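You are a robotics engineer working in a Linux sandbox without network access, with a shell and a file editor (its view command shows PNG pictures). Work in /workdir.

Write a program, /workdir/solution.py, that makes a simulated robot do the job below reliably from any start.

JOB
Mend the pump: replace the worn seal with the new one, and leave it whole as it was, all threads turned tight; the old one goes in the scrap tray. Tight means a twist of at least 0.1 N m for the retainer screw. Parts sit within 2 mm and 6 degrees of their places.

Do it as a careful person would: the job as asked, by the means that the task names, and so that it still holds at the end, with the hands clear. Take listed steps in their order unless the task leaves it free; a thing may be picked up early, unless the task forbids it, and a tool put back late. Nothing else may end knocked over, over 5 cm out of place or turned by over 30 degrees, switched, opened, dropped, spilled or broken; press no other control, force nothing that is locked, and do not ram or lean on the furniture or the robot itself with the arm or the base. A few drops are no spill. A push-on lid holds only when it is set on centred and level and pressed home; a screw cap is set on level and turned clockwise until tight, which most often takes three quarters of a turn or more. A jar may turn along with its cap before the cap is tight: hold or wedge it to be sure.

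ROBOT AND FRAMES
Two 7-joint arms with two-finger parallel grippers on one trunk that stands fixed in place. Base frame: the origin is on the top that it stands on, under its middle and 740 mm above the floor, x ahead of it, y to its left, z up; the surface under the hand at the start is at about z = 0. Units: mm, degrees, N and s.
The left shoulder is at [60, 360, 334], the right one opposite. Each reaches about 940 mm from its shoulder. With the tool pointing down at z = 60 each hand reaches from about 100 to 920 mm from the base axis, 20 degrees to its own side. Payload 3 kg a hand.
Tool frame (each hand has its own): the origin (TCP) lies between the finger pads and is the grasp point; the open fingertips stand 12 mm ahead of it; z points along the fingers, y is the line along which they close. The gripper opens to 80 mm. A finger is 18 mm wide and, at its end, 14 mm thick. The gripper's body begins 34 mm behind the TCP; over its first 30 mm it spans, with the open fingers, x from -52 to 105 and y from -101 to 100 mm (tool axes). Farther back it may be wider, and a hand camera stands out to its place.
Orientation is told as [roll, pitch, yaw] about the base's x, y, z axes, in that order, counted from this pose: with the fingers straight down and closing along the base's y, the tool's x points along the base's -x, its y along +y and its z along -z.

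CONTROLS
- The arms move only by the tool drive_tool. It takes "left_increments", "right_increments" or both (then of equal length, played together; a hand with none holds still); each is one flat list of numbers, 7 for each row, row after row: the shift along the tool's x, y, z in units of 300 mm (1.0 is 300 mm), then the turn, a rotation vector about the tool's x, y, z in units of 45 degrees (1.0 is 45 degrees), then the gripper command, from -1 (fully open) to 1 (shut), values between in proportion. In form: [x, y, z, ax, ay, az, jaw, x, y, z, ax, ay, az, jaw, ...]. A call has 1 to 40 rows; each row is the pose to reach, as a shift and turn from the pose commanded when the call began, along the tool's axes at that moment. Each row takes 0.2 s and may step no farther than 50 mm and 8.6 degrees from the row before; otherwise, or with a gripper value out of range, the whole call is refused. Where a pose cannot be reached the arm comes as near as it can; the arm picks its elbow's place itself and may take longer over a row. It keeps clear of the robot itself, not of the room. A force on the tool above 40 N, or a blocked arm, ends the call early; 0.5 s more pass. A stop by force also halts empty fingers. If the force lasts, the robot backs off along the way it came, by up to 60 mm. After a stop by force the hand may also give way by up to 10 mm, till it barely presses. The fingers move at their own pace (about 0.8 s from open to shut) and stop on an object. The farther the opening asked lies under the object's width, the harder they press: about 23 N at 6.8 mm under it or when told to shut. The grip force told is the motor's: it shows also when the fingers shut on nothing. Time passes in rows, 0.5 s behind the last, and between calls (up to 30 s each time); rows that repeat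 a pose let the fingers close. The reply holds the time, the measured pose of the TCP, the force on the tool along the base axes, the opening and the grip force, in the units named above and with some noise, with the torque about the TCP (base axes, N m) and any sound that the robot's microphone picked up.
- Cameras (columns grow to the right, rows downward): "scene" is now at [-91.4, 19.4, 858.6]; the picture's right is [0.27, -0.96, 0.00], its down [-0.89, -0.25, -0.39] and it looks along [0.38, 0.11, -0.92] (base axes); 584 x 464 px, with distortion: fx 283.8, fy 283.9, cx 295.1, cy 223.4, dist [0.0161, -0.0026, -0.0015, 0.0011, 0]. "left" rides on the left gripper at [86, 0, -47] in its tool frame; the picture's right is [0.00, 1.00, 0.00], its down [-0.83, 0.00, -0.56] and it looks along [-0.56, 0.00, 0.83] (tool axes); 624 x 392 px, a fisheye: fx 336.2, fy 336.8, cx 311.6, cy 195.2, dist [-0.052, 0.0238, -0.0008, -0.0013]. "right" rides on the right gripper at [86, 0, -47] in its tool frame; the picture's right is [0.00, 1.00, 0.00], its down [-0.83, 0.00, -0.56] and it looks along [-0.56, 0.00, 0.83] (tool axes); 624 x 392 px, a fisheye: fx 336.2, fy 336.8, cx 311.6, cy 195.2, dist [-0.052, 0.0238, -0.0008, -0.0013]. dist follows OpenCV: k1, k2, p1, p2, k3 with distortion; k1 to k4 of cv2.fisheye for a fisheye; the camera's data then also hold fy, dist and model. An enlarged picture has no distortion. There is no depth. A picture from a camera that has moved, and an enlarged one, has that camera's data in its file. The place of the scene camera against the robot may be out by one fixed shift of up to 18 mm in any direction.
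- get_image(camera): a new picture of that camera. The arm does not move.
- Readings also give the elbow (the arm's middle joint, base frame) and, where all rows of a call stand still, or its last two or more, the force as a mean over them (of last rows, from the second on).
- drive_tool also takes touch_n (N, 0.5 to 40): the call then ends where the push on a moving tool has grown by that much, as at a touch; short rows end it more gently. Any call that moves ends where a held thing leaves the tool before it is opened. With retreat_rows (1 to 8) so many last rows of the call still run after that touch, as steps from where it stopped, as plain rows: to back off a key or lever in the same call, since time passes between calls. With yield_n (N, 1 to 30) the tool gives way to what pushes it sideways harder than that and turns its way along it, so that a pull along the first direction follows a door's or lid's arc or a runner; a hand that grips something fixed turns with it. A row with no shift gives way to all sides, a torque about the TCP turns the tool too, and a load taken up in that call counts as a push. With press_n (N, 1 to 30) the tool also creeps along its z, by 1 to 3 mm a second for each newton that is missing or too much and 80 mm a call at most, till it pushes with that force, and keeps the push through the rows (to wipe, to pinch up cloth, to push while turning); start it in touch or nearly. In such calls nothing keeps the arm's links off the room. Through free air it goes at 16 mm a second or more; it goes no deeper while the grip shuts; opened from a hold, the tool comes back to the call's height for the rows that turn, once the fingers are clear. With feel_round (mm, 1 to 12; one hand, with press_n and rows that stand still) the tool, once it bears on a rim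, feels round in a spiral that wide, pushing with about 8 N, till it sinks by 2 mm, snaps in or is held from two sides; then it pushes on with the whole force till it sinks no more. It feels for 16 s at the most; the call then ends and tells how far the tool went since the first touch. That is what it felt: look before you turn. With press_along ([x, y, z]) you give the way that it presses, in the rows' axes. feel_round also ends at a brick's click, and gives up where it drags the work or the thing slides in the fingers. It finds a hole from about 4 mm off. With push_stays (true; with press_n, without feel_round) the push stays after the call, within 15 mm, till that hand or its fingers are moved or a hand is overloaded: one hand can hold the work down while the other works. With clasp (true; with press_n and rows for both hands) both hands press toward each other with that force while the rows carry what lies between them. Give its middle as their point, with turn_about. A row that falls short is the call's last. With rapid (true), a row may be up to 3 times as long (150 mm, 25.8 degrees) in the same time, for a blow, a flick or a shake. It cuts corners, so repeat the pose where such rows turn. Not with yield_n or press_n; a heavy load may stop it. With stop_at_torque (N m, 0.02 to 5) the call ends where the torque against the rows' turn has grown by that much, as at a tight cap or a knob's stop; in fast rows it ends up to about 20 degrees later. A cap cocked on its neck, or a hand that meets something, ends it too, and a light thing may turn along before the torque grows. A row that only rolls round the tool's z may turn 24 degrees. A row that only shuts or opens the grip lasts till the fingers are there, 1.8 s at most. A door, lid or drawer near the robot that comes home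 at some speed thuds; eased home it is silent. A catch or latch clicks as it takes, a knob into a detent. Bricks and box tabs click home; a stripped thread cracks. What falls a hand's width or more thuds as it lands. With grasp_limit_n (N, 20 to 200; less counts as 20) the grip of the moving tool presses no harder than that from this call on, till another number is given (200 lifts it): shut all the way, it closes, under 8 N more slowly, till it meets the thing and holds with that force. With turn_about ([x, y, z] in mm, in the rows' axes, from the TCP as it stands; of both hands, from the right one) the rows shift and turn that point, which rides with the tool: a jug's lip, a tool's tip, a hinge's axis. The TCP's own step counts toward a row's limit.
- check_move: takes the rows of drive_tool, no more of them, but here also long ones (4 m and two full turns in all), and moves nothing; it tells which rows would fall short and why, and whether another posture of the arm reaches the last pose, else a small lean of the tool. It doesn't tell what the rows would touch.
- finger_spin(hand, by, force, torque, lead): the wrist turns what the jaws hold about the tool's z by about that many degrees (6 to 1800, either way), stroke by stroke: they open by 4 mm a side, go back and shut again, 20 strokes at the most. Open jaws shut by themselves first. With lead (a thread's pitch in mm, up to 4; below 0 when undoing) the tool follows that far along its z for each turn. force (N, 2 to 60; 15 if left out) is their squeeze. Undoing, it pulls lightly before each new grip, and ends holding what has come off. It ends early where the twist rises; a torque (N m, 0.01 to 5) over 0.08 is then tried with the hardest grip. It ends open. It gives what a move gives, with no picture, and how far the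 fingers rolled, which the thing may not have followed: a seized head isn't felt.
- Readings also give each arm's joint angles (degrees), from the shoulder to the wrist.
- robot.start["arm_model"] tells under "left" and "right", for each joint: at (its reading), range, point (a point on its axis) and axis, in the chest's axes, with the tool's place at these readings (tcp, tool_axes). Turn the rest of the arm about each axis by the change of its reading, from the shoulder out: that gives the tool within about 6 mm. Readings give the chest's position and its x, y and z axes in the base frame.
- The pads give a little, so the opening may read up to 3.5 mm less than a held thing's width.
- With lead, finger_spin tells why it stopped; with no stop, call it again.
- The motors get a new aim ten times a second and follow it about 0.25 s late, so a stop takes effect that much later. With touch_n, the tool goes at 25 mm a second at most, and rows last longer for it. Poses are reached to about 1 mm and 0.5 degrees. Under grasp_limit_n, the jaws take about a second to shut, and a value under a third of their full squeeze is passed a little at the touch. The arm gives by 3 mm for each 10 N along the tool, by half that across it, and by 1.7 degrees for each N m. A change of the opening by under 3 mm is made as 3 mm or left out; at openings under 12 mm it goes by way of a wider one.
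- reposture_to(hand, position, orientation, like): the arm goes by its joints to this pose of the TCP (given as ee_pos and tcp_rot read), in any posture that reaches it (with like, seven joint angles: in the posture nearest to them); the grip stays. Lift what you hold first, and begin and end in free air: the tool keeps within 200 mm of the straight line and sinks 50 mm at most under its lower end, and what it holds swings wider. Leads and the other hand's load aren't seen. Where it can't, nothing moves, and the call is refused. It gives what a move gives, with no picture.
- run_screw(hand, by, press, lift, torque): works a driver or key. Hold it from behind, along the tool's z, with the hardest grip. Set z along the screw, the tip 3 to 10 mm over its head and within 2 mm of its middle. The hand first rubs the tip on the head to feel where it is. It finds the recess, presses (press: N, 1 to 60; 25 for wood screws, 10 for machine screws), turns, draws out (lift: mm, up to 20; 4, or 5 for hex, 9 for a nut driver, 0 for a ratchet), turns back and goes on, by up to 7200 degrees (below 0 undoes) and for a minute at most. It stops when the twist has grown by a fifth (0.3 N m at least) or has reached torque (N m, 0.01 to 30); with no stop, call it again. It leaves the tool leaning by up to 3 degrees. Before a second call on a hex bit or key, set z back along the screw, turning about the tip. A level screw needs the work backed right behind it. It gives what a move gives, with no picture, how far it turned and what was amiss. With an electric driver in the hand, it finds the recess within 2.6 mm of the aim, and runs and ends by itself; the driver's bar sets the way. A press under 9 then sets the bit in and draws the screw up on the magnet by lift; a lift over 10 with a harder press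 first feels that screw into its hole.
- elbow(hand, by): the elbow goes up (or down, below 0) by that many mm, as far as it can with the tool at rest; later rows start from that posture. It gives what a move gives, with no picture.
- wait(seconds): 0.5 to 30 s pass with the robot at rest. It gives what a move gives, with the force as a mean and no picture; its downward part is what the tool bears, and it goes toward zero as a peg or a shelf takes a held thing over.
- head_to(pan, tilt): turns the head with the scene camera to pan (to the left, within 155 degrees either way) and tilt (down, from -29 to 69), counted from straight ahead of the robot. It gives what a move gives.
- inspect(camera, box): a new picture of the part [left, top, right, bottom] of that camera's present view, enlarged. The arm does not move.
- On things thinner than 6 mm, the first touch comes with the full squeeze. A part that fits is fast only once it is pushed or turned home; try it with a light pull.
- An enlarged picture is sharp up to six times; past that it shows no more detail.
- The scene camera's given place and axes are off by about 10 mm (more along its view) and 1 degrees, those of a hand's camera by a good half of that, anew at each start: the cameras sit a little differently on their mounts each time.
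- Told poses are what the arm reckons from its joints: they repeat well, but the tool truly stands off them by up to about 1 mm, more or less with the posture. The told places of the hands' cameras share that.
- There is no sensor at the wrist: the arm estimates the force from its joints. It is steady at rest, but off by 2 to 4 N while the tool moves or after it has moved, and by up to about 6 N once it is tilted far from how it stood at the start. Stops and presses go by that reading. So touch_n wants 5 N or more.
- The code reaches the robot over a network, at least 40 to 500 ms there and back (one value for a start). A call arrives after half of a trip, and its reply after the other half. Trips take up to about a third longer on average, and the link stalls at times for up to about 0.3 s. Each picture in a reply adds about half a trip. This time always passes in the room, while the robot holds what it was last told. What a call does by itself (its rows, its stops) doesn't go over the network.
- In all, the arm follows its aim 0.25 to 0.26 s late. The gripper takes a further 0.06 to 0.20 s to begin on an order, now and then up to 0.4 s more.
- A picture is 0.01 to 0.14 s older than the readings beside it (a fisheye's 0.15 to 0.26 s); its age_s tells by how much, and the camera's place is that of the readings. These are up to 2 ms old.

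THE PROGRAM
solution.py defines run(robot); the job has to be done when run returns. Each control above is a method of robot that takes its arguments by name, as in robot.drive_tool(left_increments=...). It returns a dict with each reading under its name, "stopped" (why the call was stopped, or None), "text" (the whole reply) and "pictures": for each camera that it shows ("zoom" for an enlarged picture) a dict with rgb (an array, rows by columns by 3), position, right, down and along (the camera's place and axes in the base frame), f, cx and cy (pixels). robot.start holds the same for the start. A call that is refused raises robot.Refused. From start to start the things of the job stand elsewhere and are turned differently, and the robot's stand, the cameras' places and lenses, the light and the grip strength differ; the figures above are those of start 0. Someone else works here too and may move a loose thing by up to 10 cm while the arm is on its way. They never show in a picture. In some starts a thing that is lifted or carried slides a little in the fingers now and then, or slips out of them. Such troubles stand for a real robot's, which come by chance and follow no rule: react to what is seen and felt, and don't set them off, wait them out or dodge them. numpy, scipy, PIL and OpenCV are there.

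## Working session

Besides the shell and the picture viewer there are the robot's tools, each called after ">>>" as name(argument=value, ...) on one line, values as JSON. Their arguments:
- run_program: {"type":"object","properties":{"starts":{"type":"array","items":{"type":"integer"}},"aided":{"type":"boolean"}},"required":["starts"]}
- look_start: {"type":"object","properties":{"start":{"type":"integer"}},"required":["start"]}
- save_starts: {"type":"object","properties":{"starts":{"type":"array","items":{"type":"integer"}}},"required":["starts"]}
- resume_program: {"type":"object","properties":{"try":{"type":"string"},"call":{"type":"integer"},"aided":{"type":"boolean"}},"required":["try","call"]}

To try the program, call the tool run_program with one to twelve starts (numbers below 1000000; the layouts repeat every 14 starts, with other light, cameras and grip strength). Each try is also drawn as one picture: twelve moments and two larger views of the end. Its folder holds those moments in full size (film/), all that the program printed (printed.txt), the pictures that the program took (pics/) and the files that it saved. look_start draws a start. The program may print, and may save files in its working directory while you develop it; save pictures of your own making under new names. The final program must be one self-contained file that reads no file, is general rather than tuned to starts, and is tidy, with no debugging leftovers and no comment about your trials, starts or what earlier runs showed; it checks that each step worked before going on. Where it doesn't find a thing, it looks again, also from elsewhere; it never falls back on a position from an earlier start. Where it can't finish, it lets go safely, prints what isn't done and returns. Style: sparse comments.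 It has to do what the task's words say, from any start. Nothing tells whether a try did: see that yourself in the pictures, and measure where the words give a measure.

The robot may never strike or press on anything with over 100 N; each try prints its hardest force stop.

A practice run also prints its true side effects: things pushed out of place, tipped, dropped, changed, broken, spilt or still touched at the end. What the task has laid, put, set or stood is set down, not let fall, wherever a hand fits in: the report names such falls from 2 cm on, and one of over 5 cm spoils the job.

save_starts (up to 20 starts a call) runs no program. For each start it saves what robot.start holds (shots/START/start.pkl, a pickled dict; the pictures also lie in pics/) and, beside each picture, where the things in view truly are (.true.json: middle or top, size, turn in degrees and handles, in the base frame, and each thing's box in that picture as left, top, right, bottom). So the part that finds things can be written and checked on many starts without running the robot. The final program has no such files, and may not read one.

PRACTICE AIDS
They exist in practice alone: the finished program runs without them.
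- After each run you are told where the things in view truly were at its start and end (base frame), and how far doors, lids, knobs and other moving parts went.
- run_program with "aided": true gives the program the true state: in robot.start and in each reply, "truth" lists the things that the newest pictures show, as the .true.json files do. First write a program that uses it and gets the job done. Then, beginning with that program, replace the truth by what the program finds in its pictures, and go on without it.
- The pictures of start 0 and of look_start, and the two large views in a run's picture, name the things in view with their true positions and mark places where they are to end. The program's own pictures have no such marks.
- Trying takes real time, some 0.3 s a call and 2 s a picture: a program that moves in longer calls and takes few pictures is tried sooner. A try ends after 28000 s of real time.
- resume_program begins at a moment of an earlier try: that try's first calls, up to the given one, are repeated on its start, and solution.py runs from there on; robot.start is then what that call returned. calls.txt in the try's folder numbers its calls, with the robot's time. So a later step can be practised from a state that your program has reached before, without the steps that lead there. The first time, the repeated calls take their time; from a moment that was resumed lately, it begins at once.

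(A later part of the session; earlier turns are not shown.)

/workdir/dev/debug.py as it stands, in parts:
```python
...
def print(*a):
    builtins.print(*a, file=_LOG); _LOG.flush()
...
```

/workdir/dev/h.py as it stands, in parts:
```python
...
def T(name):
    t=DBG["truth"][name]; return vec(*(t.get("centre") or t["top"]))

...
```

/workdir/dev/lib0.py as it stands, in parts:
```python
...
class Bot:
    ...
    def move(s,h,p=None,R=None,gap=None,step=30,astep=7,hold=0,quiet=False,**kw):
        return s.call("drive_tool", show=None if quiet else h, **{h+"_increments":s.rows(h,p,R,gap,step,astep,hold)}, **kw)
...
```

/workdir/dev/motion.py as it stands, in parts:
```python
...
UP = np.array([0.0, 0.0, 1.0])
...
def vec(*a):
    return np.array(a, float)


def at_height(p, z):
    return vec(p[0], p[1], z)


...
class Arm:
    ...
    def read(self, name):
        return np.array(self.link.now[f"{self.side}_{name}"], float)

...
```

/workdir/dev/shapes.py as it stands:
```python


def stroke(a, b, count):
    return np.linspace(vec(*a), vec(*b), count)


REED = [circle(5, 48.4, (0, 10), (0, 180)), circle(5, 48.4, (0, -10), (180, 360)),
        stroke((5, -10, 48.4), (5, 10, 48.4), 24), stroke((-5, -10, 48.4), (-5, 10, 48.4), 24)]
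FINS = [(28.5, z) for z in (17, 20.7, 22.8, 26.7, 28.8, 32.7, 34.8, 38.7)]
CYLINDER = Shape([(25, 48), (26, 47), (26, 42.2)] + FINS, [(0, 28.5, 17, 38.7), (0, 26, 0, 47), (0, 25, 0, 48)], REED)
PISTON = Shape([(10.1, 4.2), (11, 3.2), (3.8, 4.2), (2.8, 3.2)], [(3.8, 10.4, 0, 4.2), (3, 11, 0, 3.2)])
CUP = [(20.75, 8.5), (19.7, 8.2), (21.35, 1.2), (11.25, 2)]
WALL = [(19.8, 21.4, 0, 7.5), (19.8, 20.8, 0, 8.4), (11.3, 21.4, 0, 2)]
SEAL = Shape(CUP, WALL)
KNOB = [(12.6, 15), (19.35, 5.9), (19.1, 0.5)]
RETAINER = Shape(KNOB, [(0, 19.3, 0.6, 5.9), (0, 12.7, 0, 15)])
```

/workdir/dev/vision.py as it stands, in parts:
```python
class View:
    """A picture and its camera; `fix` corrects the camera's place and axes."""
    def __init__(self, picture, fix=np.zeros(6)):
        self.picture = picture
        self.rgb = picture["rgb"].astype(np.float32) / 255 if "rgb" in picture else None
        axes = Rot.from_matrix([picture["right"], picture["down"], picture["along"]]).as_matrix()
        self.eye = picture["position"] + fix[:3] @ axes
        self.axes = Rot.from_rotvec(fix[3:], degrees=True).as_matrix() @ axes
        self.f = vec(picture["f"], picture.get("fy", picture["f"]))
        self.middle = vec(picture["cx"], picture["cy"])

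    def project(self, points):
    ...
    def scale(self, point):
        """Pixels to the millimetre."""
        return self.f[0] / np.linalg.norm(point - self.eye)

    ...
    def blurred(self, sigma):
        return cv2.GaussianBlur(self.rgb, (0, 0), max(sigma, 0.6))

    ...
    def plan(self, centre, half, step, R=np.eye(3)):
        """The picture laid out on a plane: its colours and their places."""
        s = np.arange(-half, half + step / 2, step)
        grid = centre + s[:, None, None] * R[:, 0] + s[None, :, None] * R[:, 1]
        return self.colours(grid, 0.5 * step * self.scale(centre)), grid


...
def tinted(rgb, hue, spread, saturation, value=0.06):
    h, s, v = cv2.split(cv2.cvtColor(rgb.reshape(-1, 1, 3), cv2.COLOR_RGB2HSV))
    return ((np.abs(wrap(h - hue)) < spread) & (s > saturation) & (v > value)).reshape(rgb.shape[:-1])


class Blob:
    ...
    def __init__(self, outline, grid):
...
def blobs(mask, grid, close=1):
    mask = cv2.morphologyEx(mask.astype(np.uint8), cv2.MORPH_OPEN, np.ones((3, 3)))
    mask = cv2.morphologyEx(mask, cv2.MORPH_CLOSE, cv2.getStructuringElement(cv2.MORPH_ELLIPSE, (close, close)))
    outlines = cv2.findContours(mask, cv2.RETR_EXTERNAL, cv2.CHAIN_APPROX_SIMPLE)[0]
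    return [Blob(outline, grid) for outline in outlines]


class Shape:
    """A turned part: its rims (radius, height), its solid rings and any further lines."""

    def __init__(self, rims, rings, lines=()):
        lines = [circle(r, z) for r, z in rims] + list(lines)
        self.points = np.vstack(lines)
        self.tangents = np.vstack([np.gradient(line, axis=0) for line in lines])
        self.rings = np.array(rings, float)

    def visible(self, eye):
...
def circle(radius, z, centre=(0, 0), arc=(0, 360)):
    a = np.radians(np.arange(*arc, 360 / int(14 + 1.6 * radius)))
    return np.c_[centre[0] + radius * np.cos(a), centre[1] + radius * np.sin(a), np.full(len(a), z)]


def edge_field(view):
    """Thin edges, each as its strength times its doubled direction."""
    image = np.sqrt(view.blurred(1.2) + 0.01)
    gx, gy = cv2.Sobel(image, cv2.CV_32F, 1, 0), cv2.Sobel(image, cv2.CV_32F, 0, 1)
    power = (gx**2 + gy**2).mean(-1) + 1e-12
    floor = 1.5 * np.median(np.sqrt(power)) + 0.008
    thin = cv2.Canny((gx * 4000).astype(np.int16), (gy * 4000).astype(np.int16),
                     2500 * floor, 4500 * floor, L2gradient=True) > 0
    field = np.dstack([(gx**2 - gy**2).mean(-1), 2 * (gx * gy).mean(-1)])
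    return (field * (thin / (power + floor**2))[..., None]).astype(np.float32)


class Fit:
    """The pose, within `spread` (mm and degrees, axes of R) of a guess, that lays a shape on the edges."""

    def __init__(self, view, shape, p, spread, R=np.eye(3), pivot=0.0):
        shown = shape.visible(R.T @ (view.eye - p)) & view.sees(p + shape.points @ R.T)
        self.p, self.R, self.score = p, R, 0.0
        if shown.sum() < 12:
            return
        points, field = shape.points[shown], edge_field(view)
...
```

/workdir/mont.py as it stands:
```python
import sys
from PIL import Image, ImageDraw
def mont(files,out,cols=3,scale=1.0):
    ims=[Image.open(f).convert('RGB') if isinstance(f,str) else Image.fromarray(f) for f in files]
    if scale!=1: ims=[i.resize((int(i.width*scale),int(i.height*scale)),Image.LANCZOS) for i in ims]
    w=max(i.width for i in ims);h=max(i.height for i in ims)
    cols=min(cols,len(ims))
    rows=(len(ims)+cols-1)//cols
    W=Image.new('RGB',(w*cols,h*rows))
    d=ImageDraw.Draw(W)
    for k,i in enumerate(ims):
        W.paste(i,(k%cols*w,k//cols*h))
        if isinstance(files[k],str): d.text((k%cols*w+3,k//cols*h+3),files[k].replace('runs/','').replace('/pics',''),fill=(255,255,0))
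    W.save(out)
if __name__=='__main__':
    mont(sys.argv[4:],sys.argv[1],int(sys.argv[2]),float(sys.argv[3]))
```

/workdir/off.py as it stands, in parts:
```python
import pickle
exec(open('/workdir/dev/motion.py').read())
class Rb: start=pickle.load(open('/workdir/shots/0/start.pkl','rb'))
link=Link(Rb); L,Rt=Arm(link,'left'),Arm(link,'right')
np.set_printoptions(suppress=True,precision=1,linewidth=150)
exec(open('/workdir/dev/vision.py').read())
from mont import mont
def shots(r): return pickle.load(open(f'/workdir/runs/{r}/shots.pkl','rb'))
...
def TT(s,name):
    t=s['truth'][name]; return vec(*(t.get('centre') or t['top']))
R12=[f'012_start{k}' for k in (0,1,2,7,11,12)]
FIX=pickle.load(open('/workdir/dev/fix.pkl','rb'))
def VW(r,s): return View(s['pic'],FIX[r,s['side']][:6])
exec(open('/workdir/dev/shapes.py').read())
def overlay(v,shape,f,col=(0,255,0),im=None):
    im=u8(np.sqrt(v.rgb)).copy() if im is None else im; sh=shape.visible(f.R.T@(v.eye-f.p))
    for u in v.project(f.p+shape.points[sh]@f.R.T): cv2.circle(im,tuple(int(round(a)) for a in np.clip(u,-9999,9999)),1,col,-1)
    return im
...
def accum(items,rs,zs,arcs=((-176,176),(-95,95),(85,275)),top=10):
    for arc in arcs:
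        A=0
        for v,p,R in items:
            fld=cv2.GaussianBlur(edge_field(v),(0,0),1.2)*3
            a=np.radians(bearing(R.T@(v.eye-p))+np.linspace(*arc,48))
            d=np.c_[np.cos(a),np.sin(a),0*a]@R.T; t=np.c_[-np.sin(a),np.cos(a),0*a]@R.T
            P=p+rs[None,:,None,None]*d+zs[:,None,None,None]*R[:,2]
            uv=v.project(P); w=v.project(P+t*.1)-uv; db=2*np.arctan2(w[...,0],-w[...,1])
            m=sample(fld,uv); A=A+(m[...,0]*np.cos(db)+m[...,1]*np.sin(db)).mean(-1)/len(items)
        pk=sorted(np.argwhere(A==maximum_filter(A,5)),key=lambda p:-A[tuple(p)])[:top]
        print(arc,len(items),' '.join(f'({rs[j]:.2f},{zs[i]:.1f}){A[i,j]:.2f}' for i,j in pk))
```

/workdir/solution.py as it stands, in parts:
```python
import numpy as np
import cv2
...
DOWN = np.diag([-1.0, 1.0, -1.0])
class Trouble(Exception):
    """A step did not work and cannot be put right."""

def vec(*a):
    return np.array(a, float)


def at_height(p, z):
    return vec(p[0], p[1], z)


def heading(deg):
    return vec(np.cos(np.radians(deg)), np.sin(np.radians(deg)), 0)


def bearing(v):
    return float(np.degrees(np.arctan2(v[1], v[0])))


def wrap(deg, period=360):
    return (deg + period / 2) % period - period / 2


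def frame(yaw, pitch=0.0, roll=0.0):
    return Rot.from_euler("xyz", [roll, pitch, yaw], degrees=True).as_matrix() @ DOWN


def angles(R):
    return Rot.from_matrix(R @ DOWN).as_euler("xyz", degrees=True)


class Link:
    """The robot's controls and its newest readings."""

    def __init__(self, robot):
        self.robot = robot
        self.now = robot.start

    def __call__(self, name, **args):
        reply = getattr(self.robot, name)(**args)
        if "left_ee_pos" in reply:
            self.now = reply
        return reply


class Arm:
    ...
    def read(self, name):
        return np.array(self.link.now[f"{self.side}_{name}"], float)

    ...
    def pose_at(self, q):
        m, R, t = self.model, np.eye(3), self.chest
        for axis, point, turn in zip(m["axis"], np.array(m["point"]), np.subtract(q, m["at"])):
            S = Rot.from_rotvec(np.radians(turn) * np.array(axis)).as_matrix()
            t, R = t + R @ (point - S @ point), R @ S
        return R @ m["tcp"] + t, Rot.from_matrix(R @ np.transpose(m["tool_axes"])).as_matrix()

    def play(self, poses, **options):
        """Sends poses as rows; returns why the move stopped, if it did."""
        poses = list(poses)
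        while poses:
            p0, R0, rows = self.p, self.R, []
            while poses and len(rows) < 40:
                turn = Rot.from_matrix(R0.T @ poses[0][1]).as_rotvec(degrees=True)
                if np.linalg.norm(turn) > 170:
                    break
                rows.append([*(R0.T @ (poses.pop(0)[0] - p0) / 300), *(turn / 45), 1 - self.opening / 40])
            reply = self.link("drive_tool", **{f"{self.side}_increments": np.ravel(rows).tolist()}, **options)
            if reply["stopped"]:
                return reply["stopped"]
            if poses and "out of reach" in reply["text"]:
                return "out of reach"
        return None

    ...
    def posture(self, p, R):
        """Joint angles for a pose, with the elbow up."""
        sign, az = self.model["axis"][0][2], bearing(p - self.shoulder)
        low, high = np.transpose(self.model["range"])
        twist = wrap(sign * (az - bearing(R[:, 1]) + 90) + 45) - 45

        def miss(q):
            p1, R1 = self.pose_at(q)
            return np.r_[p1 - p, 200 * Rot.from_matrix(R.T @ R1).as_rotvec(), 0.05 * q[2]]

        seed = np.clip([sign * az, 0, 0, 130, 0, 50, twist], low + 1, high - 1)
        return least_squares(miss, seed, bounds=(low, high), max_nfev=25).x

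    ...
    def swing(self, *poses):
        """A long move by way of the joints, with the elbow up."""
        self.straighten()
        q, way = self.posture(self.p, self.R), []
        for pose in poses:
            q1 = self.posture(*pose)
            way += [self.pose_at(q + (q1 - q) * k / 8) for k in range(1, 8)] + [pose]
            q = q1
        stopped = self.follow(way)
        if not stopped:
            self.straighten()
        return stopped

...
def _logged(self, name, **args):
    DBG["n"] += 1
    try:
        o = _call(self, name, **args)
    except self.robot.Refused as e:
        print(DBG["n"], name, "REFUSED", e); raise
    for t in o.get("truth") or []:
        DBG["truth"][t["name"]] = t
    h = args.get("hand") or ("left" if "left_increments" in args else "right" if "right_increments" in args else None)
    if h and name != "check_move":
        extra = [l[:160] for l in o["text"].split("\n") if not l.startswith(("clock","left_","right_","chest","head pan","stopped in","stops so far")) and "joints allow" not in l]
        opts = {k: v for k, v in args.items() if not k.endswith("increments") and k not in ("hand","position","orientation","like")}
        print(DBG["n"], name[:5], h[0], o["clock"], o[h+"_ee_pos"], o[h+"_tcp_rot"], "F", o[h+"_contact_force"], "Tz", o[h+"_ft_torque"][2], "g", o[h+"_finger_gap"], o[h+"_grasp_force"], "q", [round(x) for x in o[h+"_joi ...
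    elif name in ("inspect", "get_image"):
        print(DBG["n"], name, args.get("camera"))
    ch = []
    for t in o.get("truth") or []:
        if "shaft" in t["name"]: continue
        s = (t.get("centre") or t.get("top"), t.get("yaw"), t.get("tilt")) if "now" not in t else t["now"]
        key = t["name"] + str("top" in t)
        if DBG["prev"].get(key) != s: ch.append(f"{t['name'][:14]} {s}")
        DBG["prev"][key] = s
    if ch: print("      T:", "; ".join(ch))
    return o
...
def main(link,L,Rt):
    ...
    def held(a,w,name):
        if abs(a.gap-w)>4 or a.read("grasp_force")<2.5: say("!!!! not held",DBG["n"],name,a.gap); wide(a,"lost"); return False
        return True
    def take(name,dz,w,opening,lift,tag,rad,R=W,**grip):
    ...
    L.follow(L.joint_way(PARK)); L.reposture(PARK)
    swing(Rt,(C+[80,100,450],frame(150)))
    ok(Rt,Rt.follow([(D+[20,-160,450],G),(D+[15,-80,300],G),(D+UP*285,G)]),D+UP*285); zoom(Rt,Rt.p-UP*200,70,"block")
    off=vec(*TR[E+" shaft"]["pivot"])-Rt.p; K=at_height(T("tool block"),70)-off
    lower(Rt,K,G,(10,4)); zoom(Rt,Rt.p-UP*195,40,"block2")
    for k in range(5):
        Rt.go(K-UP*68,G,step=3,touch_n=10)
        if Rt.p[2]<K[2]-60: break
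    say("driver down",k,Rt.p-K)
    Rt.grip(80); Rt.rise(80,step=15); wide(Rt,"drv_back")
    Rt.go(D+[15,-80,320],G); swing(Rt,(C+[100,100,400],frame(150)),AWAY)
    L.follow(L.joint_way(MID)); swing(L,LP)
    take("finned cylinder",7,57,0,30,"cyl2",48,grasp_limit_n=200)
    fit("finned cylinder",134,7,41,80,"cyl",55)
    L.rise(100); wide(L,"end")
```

```bash
cd /workdir && df -h . | tail -1; du -sh runs; ls runs/017_start101/pics | head -8; cat runs/017_start101/pics/$(ls runs/017_start101/pics | grep json | sed -n 5p) | head -c 600; echo; head -5 runs/017_start101/calls.txt; python3 - <<'E'
import pickle
s=pickle.load(open('shots/0/start.pkl','rb')); print(s.keys()); print(s['text'][-600:]); print(s['arm_model']['left']['range'])
E
grep -h -i "left the tool" runs/*/log.txt runs/*/printed.txt | cut -c1-420 | head; grep -l -i "left the tool" runs/*/log.txt runs/*/printed.txt
```

```text
/dev/vda        252G  3.0G   79G   4% /
1.5G	runs
000_left.json
000_left.png
000_right.json
000_right.png
000_scene.json
000_scene.png
007_left.json
007_left.png
{"position": [232.3, -113.4, 234.0], "right": [-0.869, -0.4948, 0.0083], "down": [-0.4049, 0.7206, 0.5629], "along": [-0.2845, 0.4858, -0.8265], "f": 732.0, "cx": 316.4, "cy": 208.3, "age_s": 0.206}
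1 2.8 s drive_tool
2 4.1 s reposture_to
3 9.4 s drive_tool
4 12.4 s drive_tool
5 13.8 s drive_tool
dict_keys(['stopped', 'text', 'clock', 'left_ee_pos', 'left_tcp_rot', 'left_contact_force', 'left_ft_torque', 'left_finger_gap', 'left_grasp_force', 'left_joint angles', 'left_elbow', 'right_ee_pos', 'right_tcp_rot', 'right_contact_force', 'right_ft_torque', 'right_finger_gap', 'right_grasp_force', 'right_joint angles', 'right_elbow', 'chest position', 'chest axes', 'head pan, tilt', 'pictures', 'arm_model'])
ce: [0.0, 0.0, 0.0]
left_ft_torque: [0.0, 0.0, 0.0]
left_finger_gap: 80.0
left_grasp_force: 0.1
left_joint angles: [4.7, -0.2, -0.9, 115.9, 0.0, 64.3, 3.8]
left_elbow: [141.0, 355.0, 650.2]
right_ee_pos: [573.6, -199.8, 351.3]
right_tcp_rot: [0.0, 0.0, 0.0]
right_contact_force: [0.0, 0.0, 0.0]
right_ft_torque: [0.0, 0.0, 0.0]
right_finger_gap: 80.0
right_grasp_force: 0.1
right_joint angles: [12.8, -2.4, 4.5, 118.6, 0.2, 63.9, 17.2]
right_elbow: [126.1, -338.9, 652.9]
chest position: [-0.1, -0.1, 334.2]
chest axes: [[1.0, 0.0, 0.0], [0.0, 1.0, 0.0], [0.0, 0.0, 1.0]]
head pan, tilt: [15.8, 66.9]
[[-164.0, 164.0], [-99.0, 99.0], [-164.0, 164.0], [6.0, 174.0], [-164.0, 164.0], [-33.0, 179.0], [-209.0, 119.0]]
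247 drive l 416.4 [308.8, -156.3, 200.8] [0.1, -0.2, 120.0] F [0.9, -1.6, -0.4] Tz -0.06 g 0.0 16.3 q [62, 14, 3, 121, -1, 45, -175]  stopped in row 8 (left hand): the held thing left the tool; the commanded pose is now the measured one ['heard: thud']
!!!! carry stopped 247 stopped in row 8 (left hand): the held thing left the tool; the commanded pose is now the  [119. -66.   1.]
67 drive l 115.0 [290.4, -108.5, 163.2] [-0.1, 0.1, 120.4] F [-1.6, 1.1, 0.3] Tz -0.04 g 0.0 0.6 q [59, 11, 5, 133, -2, 36, -175]  stopped in row 6 (left hand): the held thing left the tool; the commanded pose is now the measured one ['heard: thud']
!!!! carry stopped 67 stopped in row 6 (left hand): the held thing left the tool; the commanded pose is now the  [  0.   2. 132.]
156 drive l 230.2 [189.9, -89.1, 154.0] [0.0, -0.3, 120.0] F [-0.1, -0.3, -0.3] Tz 0.07 g 40.3 0.1 q [56, 5, 18, 144, -3, 32, -164]  stopped in row 1 (left hand): the held thing left the tool; the commanded pose is now the measured one 
!!!! carry stopped 247 stopped in row 8 (left hand): the held thing left the tool; the commanded pose is now the  [119. -66.   1.]
!!!! carry stopped 67 stopped in row 6 (left hand): the held thing left the tool; the commanded pose is now the  [  0.   2. 132.]
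runs/017_start39/log.txt
runs/017_start40/log.txt
runs/012_start11/printed.txt
runs/017_start39/printed.txt
runs/017_start40/printed.txt
```

```bash
cd /workdir && python3 - <<'E'
import re
s=open('dev/vision.py').read()
s=s.replace('''def edge_field(view):
    """Thin edges, each as its strength times its doubled direction."""
    image = np.sqrt(view.blurred(1.2) + 0.01)
''','''def edge_field(rgb):
    """Thin edges, each as its strength times its doubled direction."""
    image = np.sqrt(rgb + 0.01)
''').replace('edge_field(view)\n        way','edge_field(view.blurred(1.2))\n        way')
s=s.replace('''        self.rings = np.array(rings, float)
''','''        self.rims, self.rings = rims, np.reshape(rings, (-1, 4))
''').replace('def __init__(self, rims, rings, lines=()):','def __init__(self, rims=(), rings=(), lines=()):')
s=s.replace('''class Fit:''','''def sweep(view, shape, centre, half, count=4):
    """The likeliest places of a round shape that stands on the plane through centre."""
    total = 0
    for radius, z in shape.rims[:2]:
        step = np.clip(shape.rims[0][0] / 12, 0.6, 1.5)
        rgb, grid = view.plan(centre + UP * z, half, step)
        field = edge_field(cv2.GaussianBlur(rgb, (0, 0), 0.7))
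        s = np.arange(-int(radius / step) - 4, int(radius / step) + 5)
        around = s[None] + 1j * s[:, None]
        ring = np.exp(2j * np.angle(around) - (abs(around) - radius / step) ** 2 / 2.5) * step / (2 * np.pi * radius)
        total = total + cv2.filter2D(field[..., 0], -1, ring.real) + cv2.filter2D(field[..., 1], -1, ring.imag)
    peaks = (total == cv2.dilate(total, np.ones((15, 15)))) & (total > 0.3)
    SW[:] = np.sort(total[peaks])[::-1][:count].round(2).tolist()  #D
    return grid[peaks][np.argsort(-total[peaks])[:count]] - UP * z


SW = []  #D
class Fit:''')
open('dev/vision.py','w').write(s)
s=open('dev/shapes.py').read()
s=s.replace('Shape([(25, 48), (26, 47), (26, 42.2)]','Shape([(26, 47), (25, 48), (26, 42.2)]').replace('CUP = [(20.75, 8.5), (19.7, 8.2), (21.35, 1.2), (11.25, 2)]','CUP = [(20.75, 8.5), (11.25, 2), (19.7, 8.2), (21.35, 1.2)]').replace('KNOB = [(12.6, 15), (19.35, 5.9),','KNOB = [(19.35, 5.9), (12.6, 15),')
s+='''HOLE = Shape([(5.7, 0), (4, -2)])
HEAD = Shape([(5.5, -0.5), (5.5, -4)], [(0, 5.5, -4, 0)])
'''
open('dev/shapes.py','w').write(s)
s=open('off.py').read().replace('edge_field(v)','edge_field(v.blurred(1.2))'); open('off.py','w').write(s)
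E
python3 - <<'E'
exec(open('off.py').read())
import glob,json,time
o=[]
for d in sorted(glob.glob('shots/*'),key=lambda s:int(s[6:])):
    s=pickle.load(open(d+'/start.pkl','rb')); v=View(s['pictures']['scene'])
    tr={t['name']:t for t in (lambda j:j if isinstance(j,list) else j['things'])(json.load(open(glob.glob(d+'/pics/*scene*.true.json')[0])))}
    C=vec(*tr['finned cylinder']['centre'])-UP*24; t=time.time()
    P=sweep(v,CYLINDER,vec(330,0,110),400,6); e=np.linalg.norm(P-C,axis=1); k=e.argmin()
    o.append(f"{d[6:]}:{k},{e[k]:.0f},{SW[k]:.2f}/{SW[1] if k==0 else SW[0]:.2f}")
print(*o,time.time()-t)
for tag,sh,name,h in (('new_wide',SEAL,'new seal',4),('ret2_wide',RETAINER,'seal retainer',7.5),('new_wide',RETAINER,'seal retainer',7.5),('cyl2_wide',CYLINDER,'finned cylinder',24),('tray_done',SEAL,'worn seal',4),('tray_wide',HOLE,'tool block',-35)):
  o=[]
  for d in sorted(glob.glob('runs/01[67]*/shots.pkl')):
    for s in pickle.load(open(d,'rb')):
        if s['tag']==tag:
            v=View(s['pic']); C=TT(s,name)-UP*h; P=sweep(v,sh,C,200); 
            if len(P)==0: o.append('none'); continue
            e=np.linalg.norm(P-C,axis=1); k=e.argmin(); SW.append(0); o.append(f"{k},{e[k]:.0f},{SW[k]:.2f}/{SW[1] if k==0 else SW[0]:.2f}")
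  print(tag,name,*o)
for tag,sh,name,h,rs,zs in (('drv_up',HOLE,'tool block',-35,(2,8),(-4,2)),('after',HEAD,'retainer screw',-13,(3,8),(-6,2))):
    items=[]
    for r in R12:
        for s in shots(r):
            if s['tag']==tag:
                v=VW(r,s); p=TT(s,name)-UP*(h-FIX[r,'right'][8]+158.4); f=Fit(v,sh,p,[6,6]); print(tag,f.p-p,round(f.score,2),end='; '); items.append((v,f.p,f.R))
    print(); accum(items,np.arange(*rs,.1),np.arange(*zs,.2),top=4)
E
```

```text
0:0,15,1.52/0.99 1:0,8,1.54/0.89 2:0,12,1.58/0.95 3:0,9,1.65/0.95 4:0,23,1.58/0.94 5:0,6,1.58/0.91 6:0,21,1.65/0.94 7:0,29,1.56/0.95 8:0,36,1.74/1.10 9:0,8,1.53/0.95 10:0,17,1.37/1.04 11:0,25,1.77/0.98 12:0,17,1.47/1.00 13:0,21,1.45/0.98 14:0,7,1.58/0.97 16:0,15,1.65/0.99 17:0,18,1.42/0.96 18:0,5,1.65/0.98 20:0,8,1.66/0.92 23:0,21,1.52/0.89 25:0,2,1.66/0.99 26:0,18,1.58/0.98 30:0,9,1.64/1.07 39:0,5,1.73/0.99 40:0,5,1.75/0.93 44:0,22,1.74/0.96 54:0,12,1.76/0.97 68:0,7,1.58/1.00 77:0,5,1.34/0.93 101:0,15,1.75/0.95 505:0,19,1.57/0.98 1002:0,8,1.56/0.93 20003:0,20,1.55/0.93 300004:0,13,1.57/0.93 0.15675139427185059
new_wide new seal 0,9,1.65/0.71 0,6,1.63/0.73 0,3,1.57/0.74 0,7,1.72/0.65 0,2,1.59/0.82 0,3,1.59/0.74 0,1,1.58/0.75 0,1,1.46/0.82 0,4,1.60/0.73 0,9,1.73/0.71
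ret2_wide seal retainer 0,7,1.38/0.87 0,7,1.29/0.86 0,3,1.22/0.83 0,4,1.15/0.80 0,2,1.54/0.80 0,2,1.32/0.89 0,1,1.55/0.94 0,3,1.16/0.85 0,1,1.50/0.85 0,8,1.29/0.85
new_wide seal retainer 1,4,0.81/0.88 0,4,1.00/0.78 0,6,0.95/0.87 2,6,0.67/0.83 0,4,1.03/0.82 0,9,1.00/0.88 0,6,0.96/0.89 0,16,0.97/0.91 1,6,0.89/0.95 3,9,0.72/0.90
cyl2_wide finned cylinder 0,7,1.84/0.75 0,8,1.83/0.72 0,3,1.75/0.74 0,4,1.85/0.73 0,3,1.27/0.75 0,3,1.68/0.79 0,8,1.97/0.72
tray_done worn seal 0,10,1.78/0.57 0,6,1.99/0.58 0,5,1.78/0.63 0,9,1.61/0.67 0,3,1.83/0.54 0,7,1.70/0.57 0,4,1.92/0.54 0,1,1.99/0.57 0,4,1.48/0.63 0,7,1.73/0.64 0,7,1.92/0.59
tray_wide tool block 0,5,1.23/0.92 0,4,1.16/0.76 0,5,1.17/0.75 0,7,1.14/0.84 0,3,1.13/0.91 0,6,1.26/0.80 0,2,1.11/0.75 0,10,1.09/0.95 0,6,1.17/0.94 0,0,1.17/0.80 0,6,0.93/0.85
drv_up [0.7 0.5 0. ] 0.54; drv_up [-0.5  1.1  0. ] 0.54; drv_up [-0.5  0.8  0. ] 0.55; drv_up [ 0.5 -0.2  0. ] 0.54; drv_up [-1.4 -0.7  0. ] 0.56; drv_up [-1.2 -0.8  0. ] 0.53; 
(-176, 176) 6 (3.40,-3.8)0.71 (3.70,-2.4)0.69 (5.00,1.8)0.66 (5.40,0.2)0.59
(-95, 95) 6 (3.50,-3.4)0.95 (5.10,1.8)0.58 (2.00,1.8)0.02 (7.90,-4.0)0.01
(85, 275) 6 (5.40,0.2)0.79 (3.50,-0.6)0.54 (3.40,-4.0)0.51 (7.90,1.8)-0.07
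after [1.2 0.8 0. ] 0.56; after [-1.   1.6  0. ] 0.54; after [-0.   0.5  0. ] 0.51; after [1.  0.2 0. ] 0.54; after [-1.5 -0.5  0. ] 0.57; after [-1.8 -1.1  0. ] 0.56; 
(-176, 176) 6 (5.30,-0.6)0.90 (4.40,0.8)0.83 (4.60,1.8)0.79 (3.00,0.8)0.50
(-95, 95) 6 (4.40,1.0)0.91 (5.30,-1.0)0.85 (3.00,1.4)0.55 (7.40,-6.0)0.20
(85, 275) 6 (5.30,-0.4)0.96 (4.40,0.4)0.77 (3.00,0.4)0.55 (4.20,-3.8)0.32
```

```bash
cd /workdir && python3 - <<'E'
s=open('dev/shapes.py').read()
s=s[:s.index('HOLE =')]+'''HOLE = Shape([(5.5, 0), (3.5, -2.6)])
HEAD = Shape([(5.4, -0.9), (4.4, 0.4)])
BIT = Shape(lines=[stroke((0, 2.85, 7), (0, 2.85, 20), 10), stroke((0, -2.85, 7), (0, -2.85, 20), 10),
                   circle(2.85, 7, arc=(-70, 71)), circle(2.85, 7, arc=(-60, 61))])
'''
open('dev/shapes.py','w').write(s)
E
python3 - <<'E'
exec(open('off.py').read())
import glob
ims=[]
for d in sorted(glob.glob('runs/01[267]*/shots.pkl')):
    r=d.split('/')[1]
    for s in pickle.load(open(d,'rb')):
        if s['tag']=='tip':
            v=VW(r,s) if r in R12 else View(s['pic']); R=s['R']; p=s['p']; t=s['truth']; tip=R.T@(vec(*t['electric cross screwdriver shaft']['pivot'])-p)
            f=Fit(v,BIT,p+R@[0,0,192],[6,3] if r in R12 else [16,10],R@np.diag([1,-1,-1]))
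            if r in R12:
                rgb,g=v.plan(p+R@[25,0,94],20,.1,R); b=max(blobs(tinted(rgb,132,20,.45),g),key=lambda b:len(b.points)); e=(b.points-p)@R; x=e[:,0].max(); y=e[e[:,0]>x-4,1].mean()
                print(r,tip,R.T@(f.p-p),vec(x-29.6,y)*192/94,R.T@(FIX[r,'right'][6:]-TT(shots(r)[0],'finned cylinder')-[0,0,24.4]))
            print(round(f.score,2),end=' ')
            u=v.project(f.p).astype(int); ims.append(overlay(v,BIT,f,(255,0,0))[u[1]-30:u[1]+70,u[0]-50:u[0]+50])
mont(ims,'pics/m.png',9,1.6)
E
```

```text
012_start0 [ -1.1   0.2 191.5] [ -2.3  -0.3 192. ] [-0.8 -1.1] [-0.7 -1.  -0.2]
0.62 012_start1 [ -0.4  -0.8 192.3] [ -2.8   0.1 192. ] [-0.8  0.1] [-1.5  0.2 -0.4]
0.57 012_start11 [ -0.3   0.4 192.6] [ -0.4   1.3 192. ] [2.  2.8] [ 0.3  1.  -0.5]
0.54 012_start12 [  2.6   1.8 191.2] [  3.    2.6 192. ] [3.9 4.4] [1.  1.5 0.6]
0.65 012_start2 [ -1.2  -0.8 191.8] [ -2.4  -0.  192. ] [-1.  -0.1] [-0.7  0.4 -0.1]
0.7 012_start7 [ -1.4  -0.3 192.5] [ -2.7  -1.  192. ] [-0.4 -1.7] [-0.4 -0.8 -0.3]
0.34 0.24 0.22 0.67 0.59 0.45 0.43 0.65 0.26 0.64 0.64 0.48 0.7 0.24 0.54 0.56 0.65 0.61 0.65 0.54 
```

View /workdir/pics/m.png

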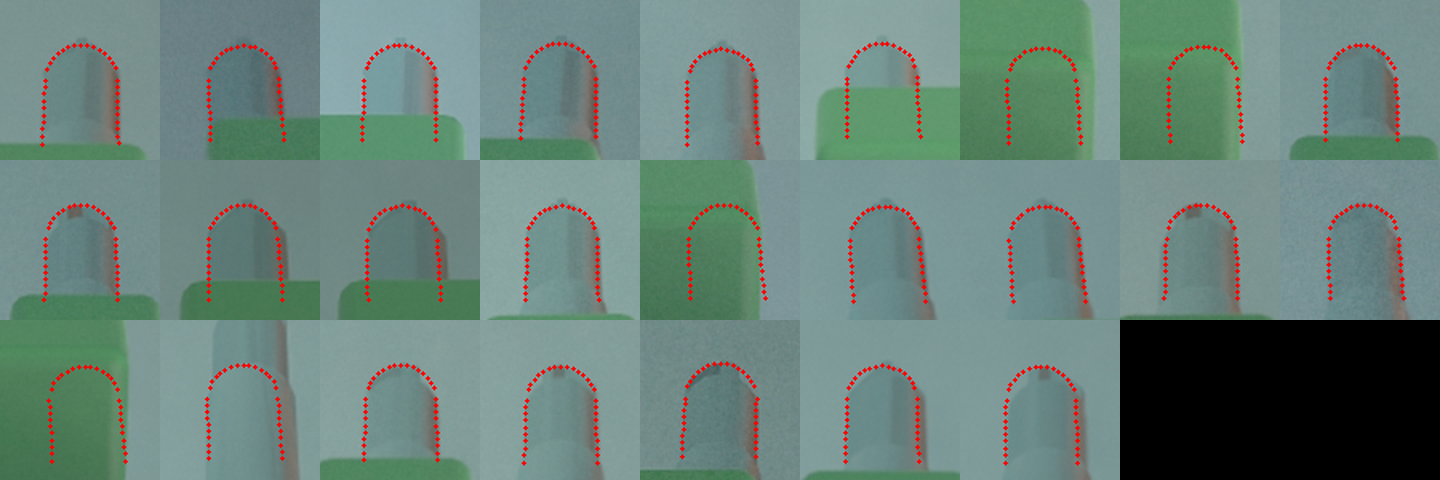

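```bash
cd /workdir && cp dev/motion.py dev/motion_old.py && python3 - <<'E'
s=open('dev/shapes.py').read()
s=s[:s.index('BIT =')]+'''BIT = Shape(lines=[stroke((0, 2.85, 9), (0, 2.85, 20), 8), stroke((0, -2.85, 9), (0, -2.85, 20), 8),
                   circle(2.85, 9, arc=(-70, 71)), circle(2.85, 9, arc=(-60, 61))])


def find_reed(view, near, half=35):
    """The blue valve reed on the cylinder's top."""
    rgb, grid = view.plan(near, half, 0.15)
    blue = (rgb[..., 2] - rgb[..., 1]) / (rgb[..., 2] + rgb[..., 1] + 0.02)
    for level in (0.09, 0.07, 0.12):
        for blob in blobs(cv2.GaussianBlur(blue, (0, 0), 1.5) > level, grid, 15):
            if 25 < blob.length < 35 and 7.5 < blob.width < 13:
                return blob
    return None


def find_cross(view, near, half):
    """The white cross on the driver's top: its middle and its turn."""
    rgb, grid = view.plan(near, half, 1.0)
    blue = tinted(rgb, *BLUE)
    ring = cv2.circle(np.zeros((27, 27), np.float32), (13, 13), 12, 1)
    inside = cv2.filter2D(blue.astype(np.float32), -1, ring / ring.sum()) > 0.9
    if not (inside & ~blue).any():
        return None
    middle = grid[inside][rgb[inside, 0].argmax()]
    rgb, grid = view.plan(middle, 12, 0.15)
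    points = grid[rgb[..., 0] > (np.median(rgb[..., 0]) + rgb[..., 0].max()) / 2]
    spokes = (points - points.mean(0)) @ [1, 1j, 0]
    return points.mean(0), np.degrees(np.angle((spokes**4).sum())) / 4


def find_tray(view, near, half):
    rgb, grid = view.plan(near, half, 1.0)
    for blob in blobs(tinted(rgb, *RED), grid, 7):
        if 70 < blob.width < 125 and 100 < blob.length < 145:
            return blob
    return None
'''
s=s.replace('''REED = [''','''BLUE, GREEN, RED, ORANGE = (225, 22, 0.42), (132, 20, 0.45), (357, 14, 0.5), (28, 18, 0.3)
REED = [''',1)
s=s.replace('HOLE =','''CORNERS = [(40.5, 55.5, 0), (-40.5, 55.5, 0), (-40.5, -55.5, 0), (40.5, -55.5, 0)]
TRAY = Shape(lines=[stroke(CORNERS[k - 1], CORNERS[k], 30) for k in range(4)])
HOLE =''')
open('dev/shapes.py','w').write(s)
E
python3 - <<'E'
exec(open('off.py').read())
import glob
def Rz(a): return Rot.from_euler('z',a,degrees=True).as_matrix()
for r in R12:
    for s in shots(r):
        v=VW(r,s) if s['tag']!='scene' else None
        if s['tag'] in('tray_wide','tray_near','tray_done'):
            Y=TT(s,'scrap tray'); b=find_tray(v,at_height(Y,35),200); f=Fit(v,TRAY,at_height(Y,35),[12,12,15,0,0,5]); print(r,s['tag'],b and (b.centre-Y,round(b.width),round(b.length),round(b.turn)),f.p-at_height(Y,0),round(f.score,2))
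for d in sorted(glob.glob('runs/01[267]*/shots.pkl')):
    o=[]
    for s in pickle.load(open(d,'rb')):
        if s['tag'] in('drv_wide','drv_near'):
            D=at_height(TT(s,'electric cross screwdriver'),226); c=find_cross(View(s['pic']),vec(230,330,226) if 'wide' in s['tag'] else D,250 if 'wide' in s['tag'] else 40); o+=[c and ((c[0]-D)[:2].round(1).tolist(),round(float(c[1]),1))]
    print(*o,end='; ')
E
```

```text
012_start0 tray_wide (array([-1.2, -1.4, 20. ]), 89, 118, 0) [-3.8 -3.9 48.4] 0.79
012_start0 tray_near (array([-5.5, -0.9, 20. ]), 92, 115, 0) [-4.2 -0.9 39.6] 0.85
012_start0 tray_done (array([-9.8, -0.4, 20. ]), 93, 113, 0) [-3.7 -0.6 36.7] 0.67
012_start1 tray_wide (array([-1. , -0.5, 20. ]), 89, 118, 0) [-2.2 -3.1 50. ] 0.8
012_start1 tray_near (array([-5.7, -0.4, 20. ]), 93, 116, 0) [-5.2 -0.3 40.5] 0.86
012_start1 tray_done (array([-9.5, -0.3, 20. ]), 94, 114, 0) [-5.2 -0.5 37.1] 0.69
012_start2 tray_wide (array([-1.2,  0.2, 20. ]), 89, 118, 0) [-2.4 -0.4 50. ] 0.81
012_start2 tray_near (array([-7.3,  0.4, 20. ]), 92, 114, 0) [-5.2  0.  38.3] 0.86
012_start2 tray_done (array([-11.9,  -0.1,  20. ]), 93, 111, 0) [-5.2 -0.2 35.1] 0.7
012_start7 tray_wide (array([-1.5, -2. , 20. ]), 88, 117, 0) [-3.7 -4.2 47.2] 0.77
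012_start7 tray_near (array([-7.3, -0.3, 20. ]), 94, 115, 0) [-4.7 -0.8 38.7] 0.84
012_start7 tray_done (array([-11.7,  -0.6,  20. ]), 95, 112, 0) [-4.7 -0.6 35.7] 0.68
012_start11 tray_wide (array([-4. , -0.5, 20. ]), 89, 118, 0) [-4.6 -1.1 50. ] 0.84
012_start11 tray_near (array([-8.9,  0.1, 20. ]), 94, 115, 0) [-6.7 -0.2 39.5] 0.82
012_start11 tray_done (array([-12.7,   0.2,  20. ]), 95, 113, 0) [-6.   0.3 36.2] 0.65
012_start12 tray_wide None [-1.1 -1.1 49.9] 0.86
012_start12 tray_near (array([-4.8, -1.5, 20. ]), 89, 116, 0) [-5.3 -1.6 42.8] 0.83
012_start12 tray_done (array([-4.5, -1.1, 20. ]), 88, 117, 0) [-4.8 -1.6 44. ] 0.82
([-3.0, 9.5], -1.0) ([-4.1, 2.3], -0.5); ([0.7, -4.4], -0.3) ([1.2, -5.2], 0.4); ([1.6, 2.5], 0.0) ([0.7, 2.0], -0.2); ([-1.8, 9.0], -9.9) ([-0.4, 6.6], -11.2); ([-9.3, -0.9], 0.2) ([-7.9, -0.1], 0.3); ([6.5, -1.8], 0.2) ([7.3, -1.8], 0.1); ([5.4, 1.0], -0.6) ([4.1, 0.9], -0.2); ([4.8, -5.8], -0.2) ([4.8, -1.6], -0.1); ([-7.6, 10.1], -0.8) ([-9.1, -5.1], 0.0); ([-4.9, 3.1], 0.4) ([-4.4, -0.4], 0.5); ([8.7, 2.4], 0.1) ([9.4, -3.2], 0.2); ([-4.8, -7.7], 0.2) ([-5.8, -8.0], -0.2); ([-6.7, 7.1], -0.2) ([-8.4, -0.3], -0.1); ([-2.9, -5.4], -10.6) ([-3.9, -3.9], -11.1); ; ([9.4, -5.3], -0.4) ([7.6, -2.2], -0.1); ; ; ([-0.6, 2.5], -0.0) ([-1.0, 2.5], -0.1); ([1.3, 4.2], -11.5) ([1.1, 4.8], -11.0); ; ([-7.5, 15.5], -0.7) ([-10.4, 0.4], -0.3); 
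```

```bash
cd /workdir && python3 - <<'E'
s=open('dev/shapes.py').read()
s=s.replace('40.5','42').replace('55.5','57').replace('if 70 < blob.width < 125 and 100 < blob.length < 145:','if 45 < blob.width < 125 and 80 < blob.length < 150:')
open('dev/shapes.py','w').write(s)
s=open('dev/motion_old.py').read()
head=s[:s.index('class Link:')]
head=head.replace('''def vec(*a):''','''class Dropped(Trouble):
    """The hand has lost what it held."""


def vec(*a):''').replace('''def angles(R):''','''def turned(yaw):
    return frame(yaw) @ DOWN


def leaning(towards, lean, yaw):
    """The tool pointing down, with its wrist leant towards a bearing."""
    return Rot.from_rotvec(heading(towards + 90) * lean, degrees=True).as_matrix() @ frame(yaw)


def angles(R):''').replace('''def at_height''','''def distance(a, b):
    return np.linalg.norm(np.subtract(a, b), axis=-1)


def at_height''')
open('dev/base.py','w').write(head.rstrip()+'\n')
E
cat > dev/motion.py <<'E'


class Link:
    """The robot's controls and its newest readings."""

    def __init__(self, robot):
        self.robot, self.now = robot, robot.start

    def __call__(self, name, **args):
        reply = getattr(self.robot, name)(**args)
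        if "left_ee_pos" in reply:
            self.now = reply
        return reply

    def heard(self, sound):
        return any(line.startswith("heard") and sound in line for line in self.now["text"].split("\n"))

    def look(self, camera, fix=np.zeros(6)):
        return View(self("get_image", camera=camera)["pictures"][camera], fix)

    def zoom(self, camera, view, point, radius):
        size = vec(*view.rgb.shape[1::-1])
        half = int(np.clip(radius * view.scale(point), 52, size[1] / 2 - 1))
        u, v = np.clip(view.project(point), half, size - half).astype(int).tolist()
        reply = self("inspect", camera=camera, box=[u - half, v - half, u + half, v + half])
        return View(reply["pictures"]["zoom"], view.fix)


class Arm:
    def __init__(self, link, side):
        self.link, self.side = link, side
        self.model = link.now["arm_model"][side]
        self.chest = vec(*link.now["chest position"])
        self.shoulder = self.chest + self.model["point"][0]
        self.first = self.p, self.R, link.now["pictures"][side]
        self.opening, self.fix, self.table = 80.0, np.zeros(6), 0.0

    def read(self, name):
        return np.array(self.link.now[f"{self.side}_{name}"], float)

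    p = property(lambda self: self.read("ee_pos"))
    R = property(lambda self: frame(*self.read("tcp_rot")[::-1]))
    q = property(lambda self: self.read("joint angles"))

    def holds(self, width):
        return abs(self.read("finger_gap") - width) < 4.5 and self.read("grasp_force") > 2

    def level(self, p, height):
        return at_height(p, self.table + height)

    def look(self):
        return self.link.look(self.side, self.fix)

    def zoom(self, point, radius):
        p, R, picture = self.first
        return self.link.zoom(self.side, View(picture, self.fix), p + R @ self.R.T @ (point - self.p), radius)

    def calibrate(self, mark, stances):
        """Finds the camera's mounting error from several views of the reed; returns the reed."""
        prior, sightings = np.r_[np.zeros(6), mark], []
        weights = 0.15 / vec(4, 4, 4, 0.5, 0.5, 0.5, 100, 100, 2)

        def misses(x):
            seen = [(View(camera, x[:6]).project(x[6:]) - uv) / scale for camera, uv, scale in sightings]
            return np.r_[np.ravel(seen), (x - prior) * weights]

        for yaw, pitch, aside, back in stances:
            R = frame(yaw, pitch)
            for farther in (0, 25):
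                self.go(mark - R @ [0, aside, back + farther], R)
                view = self.zoom(mark, 40 if sightings else 75)
                reed = find_reed(view, mark, 35 if sightings else 70)
                if reed:
                    break
            else:
                raise Trouble(f"the {self.side} camera does not find the cylinder")
            camera = {key: value for key, value in view.picture.items() if key != "rgb"}
            sightings.append((camera, view.project(reed.centre), view.scale(mark)))
            solved = least_squares(misses, np.r_[self.fix, mark])
            self.fix, mark = solved.x[:6], solved.x[6:]
        self.table = mark[2] - prior[8]
        note("cal", self.side, solved.x.round(3).tolist(), np.abs(solved.fun[:-9]).max().round(2))  #D
        return mark, wrap(bearing(reed.along) - 90, 180)

    def row(self, p, R):
        turn = Rot.from_matrix(self.R.T @ R).as_rotvec(degrees=True)
        return [*((p - self.p) @ self.R / 300).tolist(), *(turn / 45).tolist(), 1 - self.opening / 40]

    def can_reach(self, *poses):
        rows = [x for pose in poses for x in self.row(*pose)]
        return self.link("check_move", **{f"{self.side}_increments": rows})["text"].startswith("every")

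    def play(self, poses, **options):
        """Sends poses as rows; tells whether a touch ended the move."""
        while poses:
            rows = [self.row(*pose) for pose in poses[:40]]
            count = next((k for k, row in enumerate(rows) if np.linalg.norm(row[3:6]) > 3.7), len(rows))
            reply = self.link("drive_tool", **{f"{self.side}_increments": sum(rows[:count], [])}, **options)
            stopped = reply["stopped"]
            if stopped and "left the tool" in stopped:
                raise Dropped(stopped)
            if stopped and options:
                return True
            if stopped or (distance(self.p, poses[count - 1][0]) > 15 and "press_n" not in options):
                raise Trouble(stopped or f"the {self.side} arm falls short")
            poses = poses[count:]
        return False

    def follow(self, way, step=40.0, rest=1, **options):
        p, R, legs = self.p, self.R, []
        for p1, R1 in way:
            turn = Rot.from_matrix(R.T @ R1).as_rotvec()
            legs.append((p, R, p1 - p, turn, max(distance(p1, p) / step, np.degrees(distance(turn, 0)) / 7.5, 1e-3)))
            p, R = p1, R1
        ends = np.cumsum([0] + [leg[4] for leg in legs])
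        pace = np.ones(int(np.ceil(ends[-1])))
        if step > 10 and ends[-1] > 1:
            pace = np.r_[0.5, pace[1:], 0.5]
        poses = []
        for s in np.cumsum(pace) / pace.sum() * ends[-1]:
            k = int(np.clip(np.searchsorted(ends, s) - 1, 0, len(legs) - 1))
            p, R, shift, turn, rows = legs[k]
            share = (s - ends[k]) / rows
            poses.append((p + shift * share, R @ Rot.from_rotvec(turn * share).as_matrix()))
        return self.play(poses + poses[-1:] * rest, **options)

    def go(self, p, R=None, **options):
        return self.follow([(p, self.R if R is None else R)], **options)

    def rise(self, by, **options):
        return self.go(self.p + UP * by, **options)

    def hop(self, p, R, height):
        self.follow([(at_height(self.p, max(height, self.p[2])), self.R), (at_height(p, max(height, p[2])), R), (p, R)])

    def grip(self, opening, limit=200):
        self.opening = min(opening, 80)
        with suppress(Dropped):
            self.play([(self.p, self.R)], grasp_limit_n=limit)

    def press(self, force, seconds, **options):
        self.play([(self.p, self.R)] * round(seconds * 5), press_n=force, press_along=(-self.R[2]).tolist(), **options)

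    def pose_at(self, q):
        m, R, t = self.model, np.eye(3), self.chest
        for axis, point, turn in zip(m["axis"], np.array(m["point"]), np.subtract(q, m["at"])):
            S = Rot.from_rotvec(np.radians(turn) * np.array(axis)).as_matrix()
            t, R = t + R @ (point - S @ point), R @ S
        return R @ m["tcp"] + t, Rot.from_matrix(R @ np.transpose(m["tool_axes"])).as_matrix()

    def posture(self, p, R):
        """Joint angles for a pose, with the elbow up."""
        sign, towards = self.model["axis"][0][2], bearing(p - self.shoulder)
        low, high = np.transpose(self.model["range"])
        twist = wrap(sign * (towards - bearing(R[:, 1]) + 90) + 45) - 45

        def miss(q):
            p1, R1 = self.pose_at(q)
            return np.r_[p1 - p, 200 * Rot.from_matrix(R.T @ R1).as_rotvec(), 0.05 * q[2]]

        seed = np.clip([sign * towards, 0, 0, 130, 0, 50, twist], low + 1, high - 1)
        return least_squares(miss, seed, bounds=(low, high), max_nfev=25).x

    def joint_way(self, *postures):
        q, way = self.q, []
        for q1 in np.array(postures, float):
            way += [self.pose_at(q + (q1 - q) * k / 8) for k in range(1, 9)]
            q = q1
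        return way

    def reposture(self, like):
        if np.abs(like - self.q).max() > 12:
            with suppress(self.link.robot.Refused):
                self.link("reposture_to", hand=self.side, position=self.p.tolist(),
                          orientation=angles(self.R).tolist(), like=[float(a) for a in like])

    def straighten(self):
        self.reposture(self.posture(self.p, self.R))

    def swing(self, *poses):
        """A long move by way of the joints, with the elbow up."""
        self.straighten()
        q, way = self.posture(self.p, self.R), []
        for pose in poses:
            q1 = self.posture(*pose)
            way += [self.pose_at(q + (q1 - q) * k / 8) for k in range(1, 8)] + [pose]
            q = q1
        self.follow(way)
        self.straighten()
E
sed -i 's/^import numpy as np$/from contextlib import suppress\n\nimport cv2\nimport numpy as np/; 2{/import cv2/d}' dev/base.py; head -9 dev/base.py
sed -i 's/        self.picture = picture$/        self.picture, self.fix = picture, fix/' dev/vision.py
sed -i "s#^exec(open('/workdir/dev/motion.py').read())#exec(open('/workdir/dev/base.py').read()); exec(open('/workdir/dev/motion.py').read())#" off.py
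cat > dev/job.py <<'E'


PARK = [15, -50, 0, 115, 0, 160, -45]
MIDWAY = [30, -20, 0, 120, 0, 80, -100]
WAITING = [25, -25, 0, 125, 0, 80, 0]
ELBOW_OUT = [28, 50, 72, 83, -49, 81, -78]
AWAY = vec(480, -420, 400), frame(35)
WORK_YAW = 120
# Heights over the bench.
CYLINDER_SEAT, SEAL_SEAT, RETAINER_SEAT, SCREW_TIGHT, SCREW_LOOSE = 110, 130, 131.7, 150, 156
STAND_TOP, TRAY_FLOOR, TRAY_RIM, BLOCK_TOP, DRIVER_TOP = 16, 4, 34, 70, 226


class Part:
    """A loose part: where its foot is, and how it is gripped."""

    def __init__(self, name, shape, width, hold, clear, opening=0, limit=200):
        self.name, self.shape, self.width, self.hold, self.clear = name, shape, width, hold, clear
        self.opening, self.limit = opening, limit
        self.p, self.R, self.rest = None, np.eye(3), None
        self.height = max(z for _, z in shape.rims)

    def seen_by(self, arm, margin=12):
        return arm.zoom(self.p + self.R[:, 2] * self.height / 2, np.hypot(self.width, self.height) / 2 + margin)

    def looks_right(self, view, p):
        colours = view.colours(p + circle(16, 3))
        return self.shape is CYLINDER or (tinted(colours, *ORANGE).mean() > 0.5) == (self.name == "new seal")

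    def attach(self, arm):
        self.offset, self.turn = (self.p - arm.p) @ arm.R, arm.R.T @ self.R

    def track(self, arm):
        self.p, self.R = arm.p + arm.R @ self.offset, arm.R @ self.turn

    def tool_pose(self, p, R):
        tool = R @ self.turn.T
        return p - tool @ self.offset, tool


class Driver:
    """The electric driver, worked by the right hand; the left one pushes its bar."""

    def __init__(self, job):
        self.job, self.link, self.left, self.right = job, job.link, job.left, job.right
        self.held, self.reach, self.hole = False, 192.0, None

    def check(self):
        if not self.right.holds(42):
            raise Dropped("the driver left the hand")

    def go_to_block(self):
        self.job.park()
        self.right.swing((self.job.pump + [80, 100, 450], frame(150)))

    def stand_by_block(self, R):
        self.right.follow([(self.hole + [20, -160, 380], R), (self.hole + [15, -80, 240], R)])

    def leave_block(self, R):
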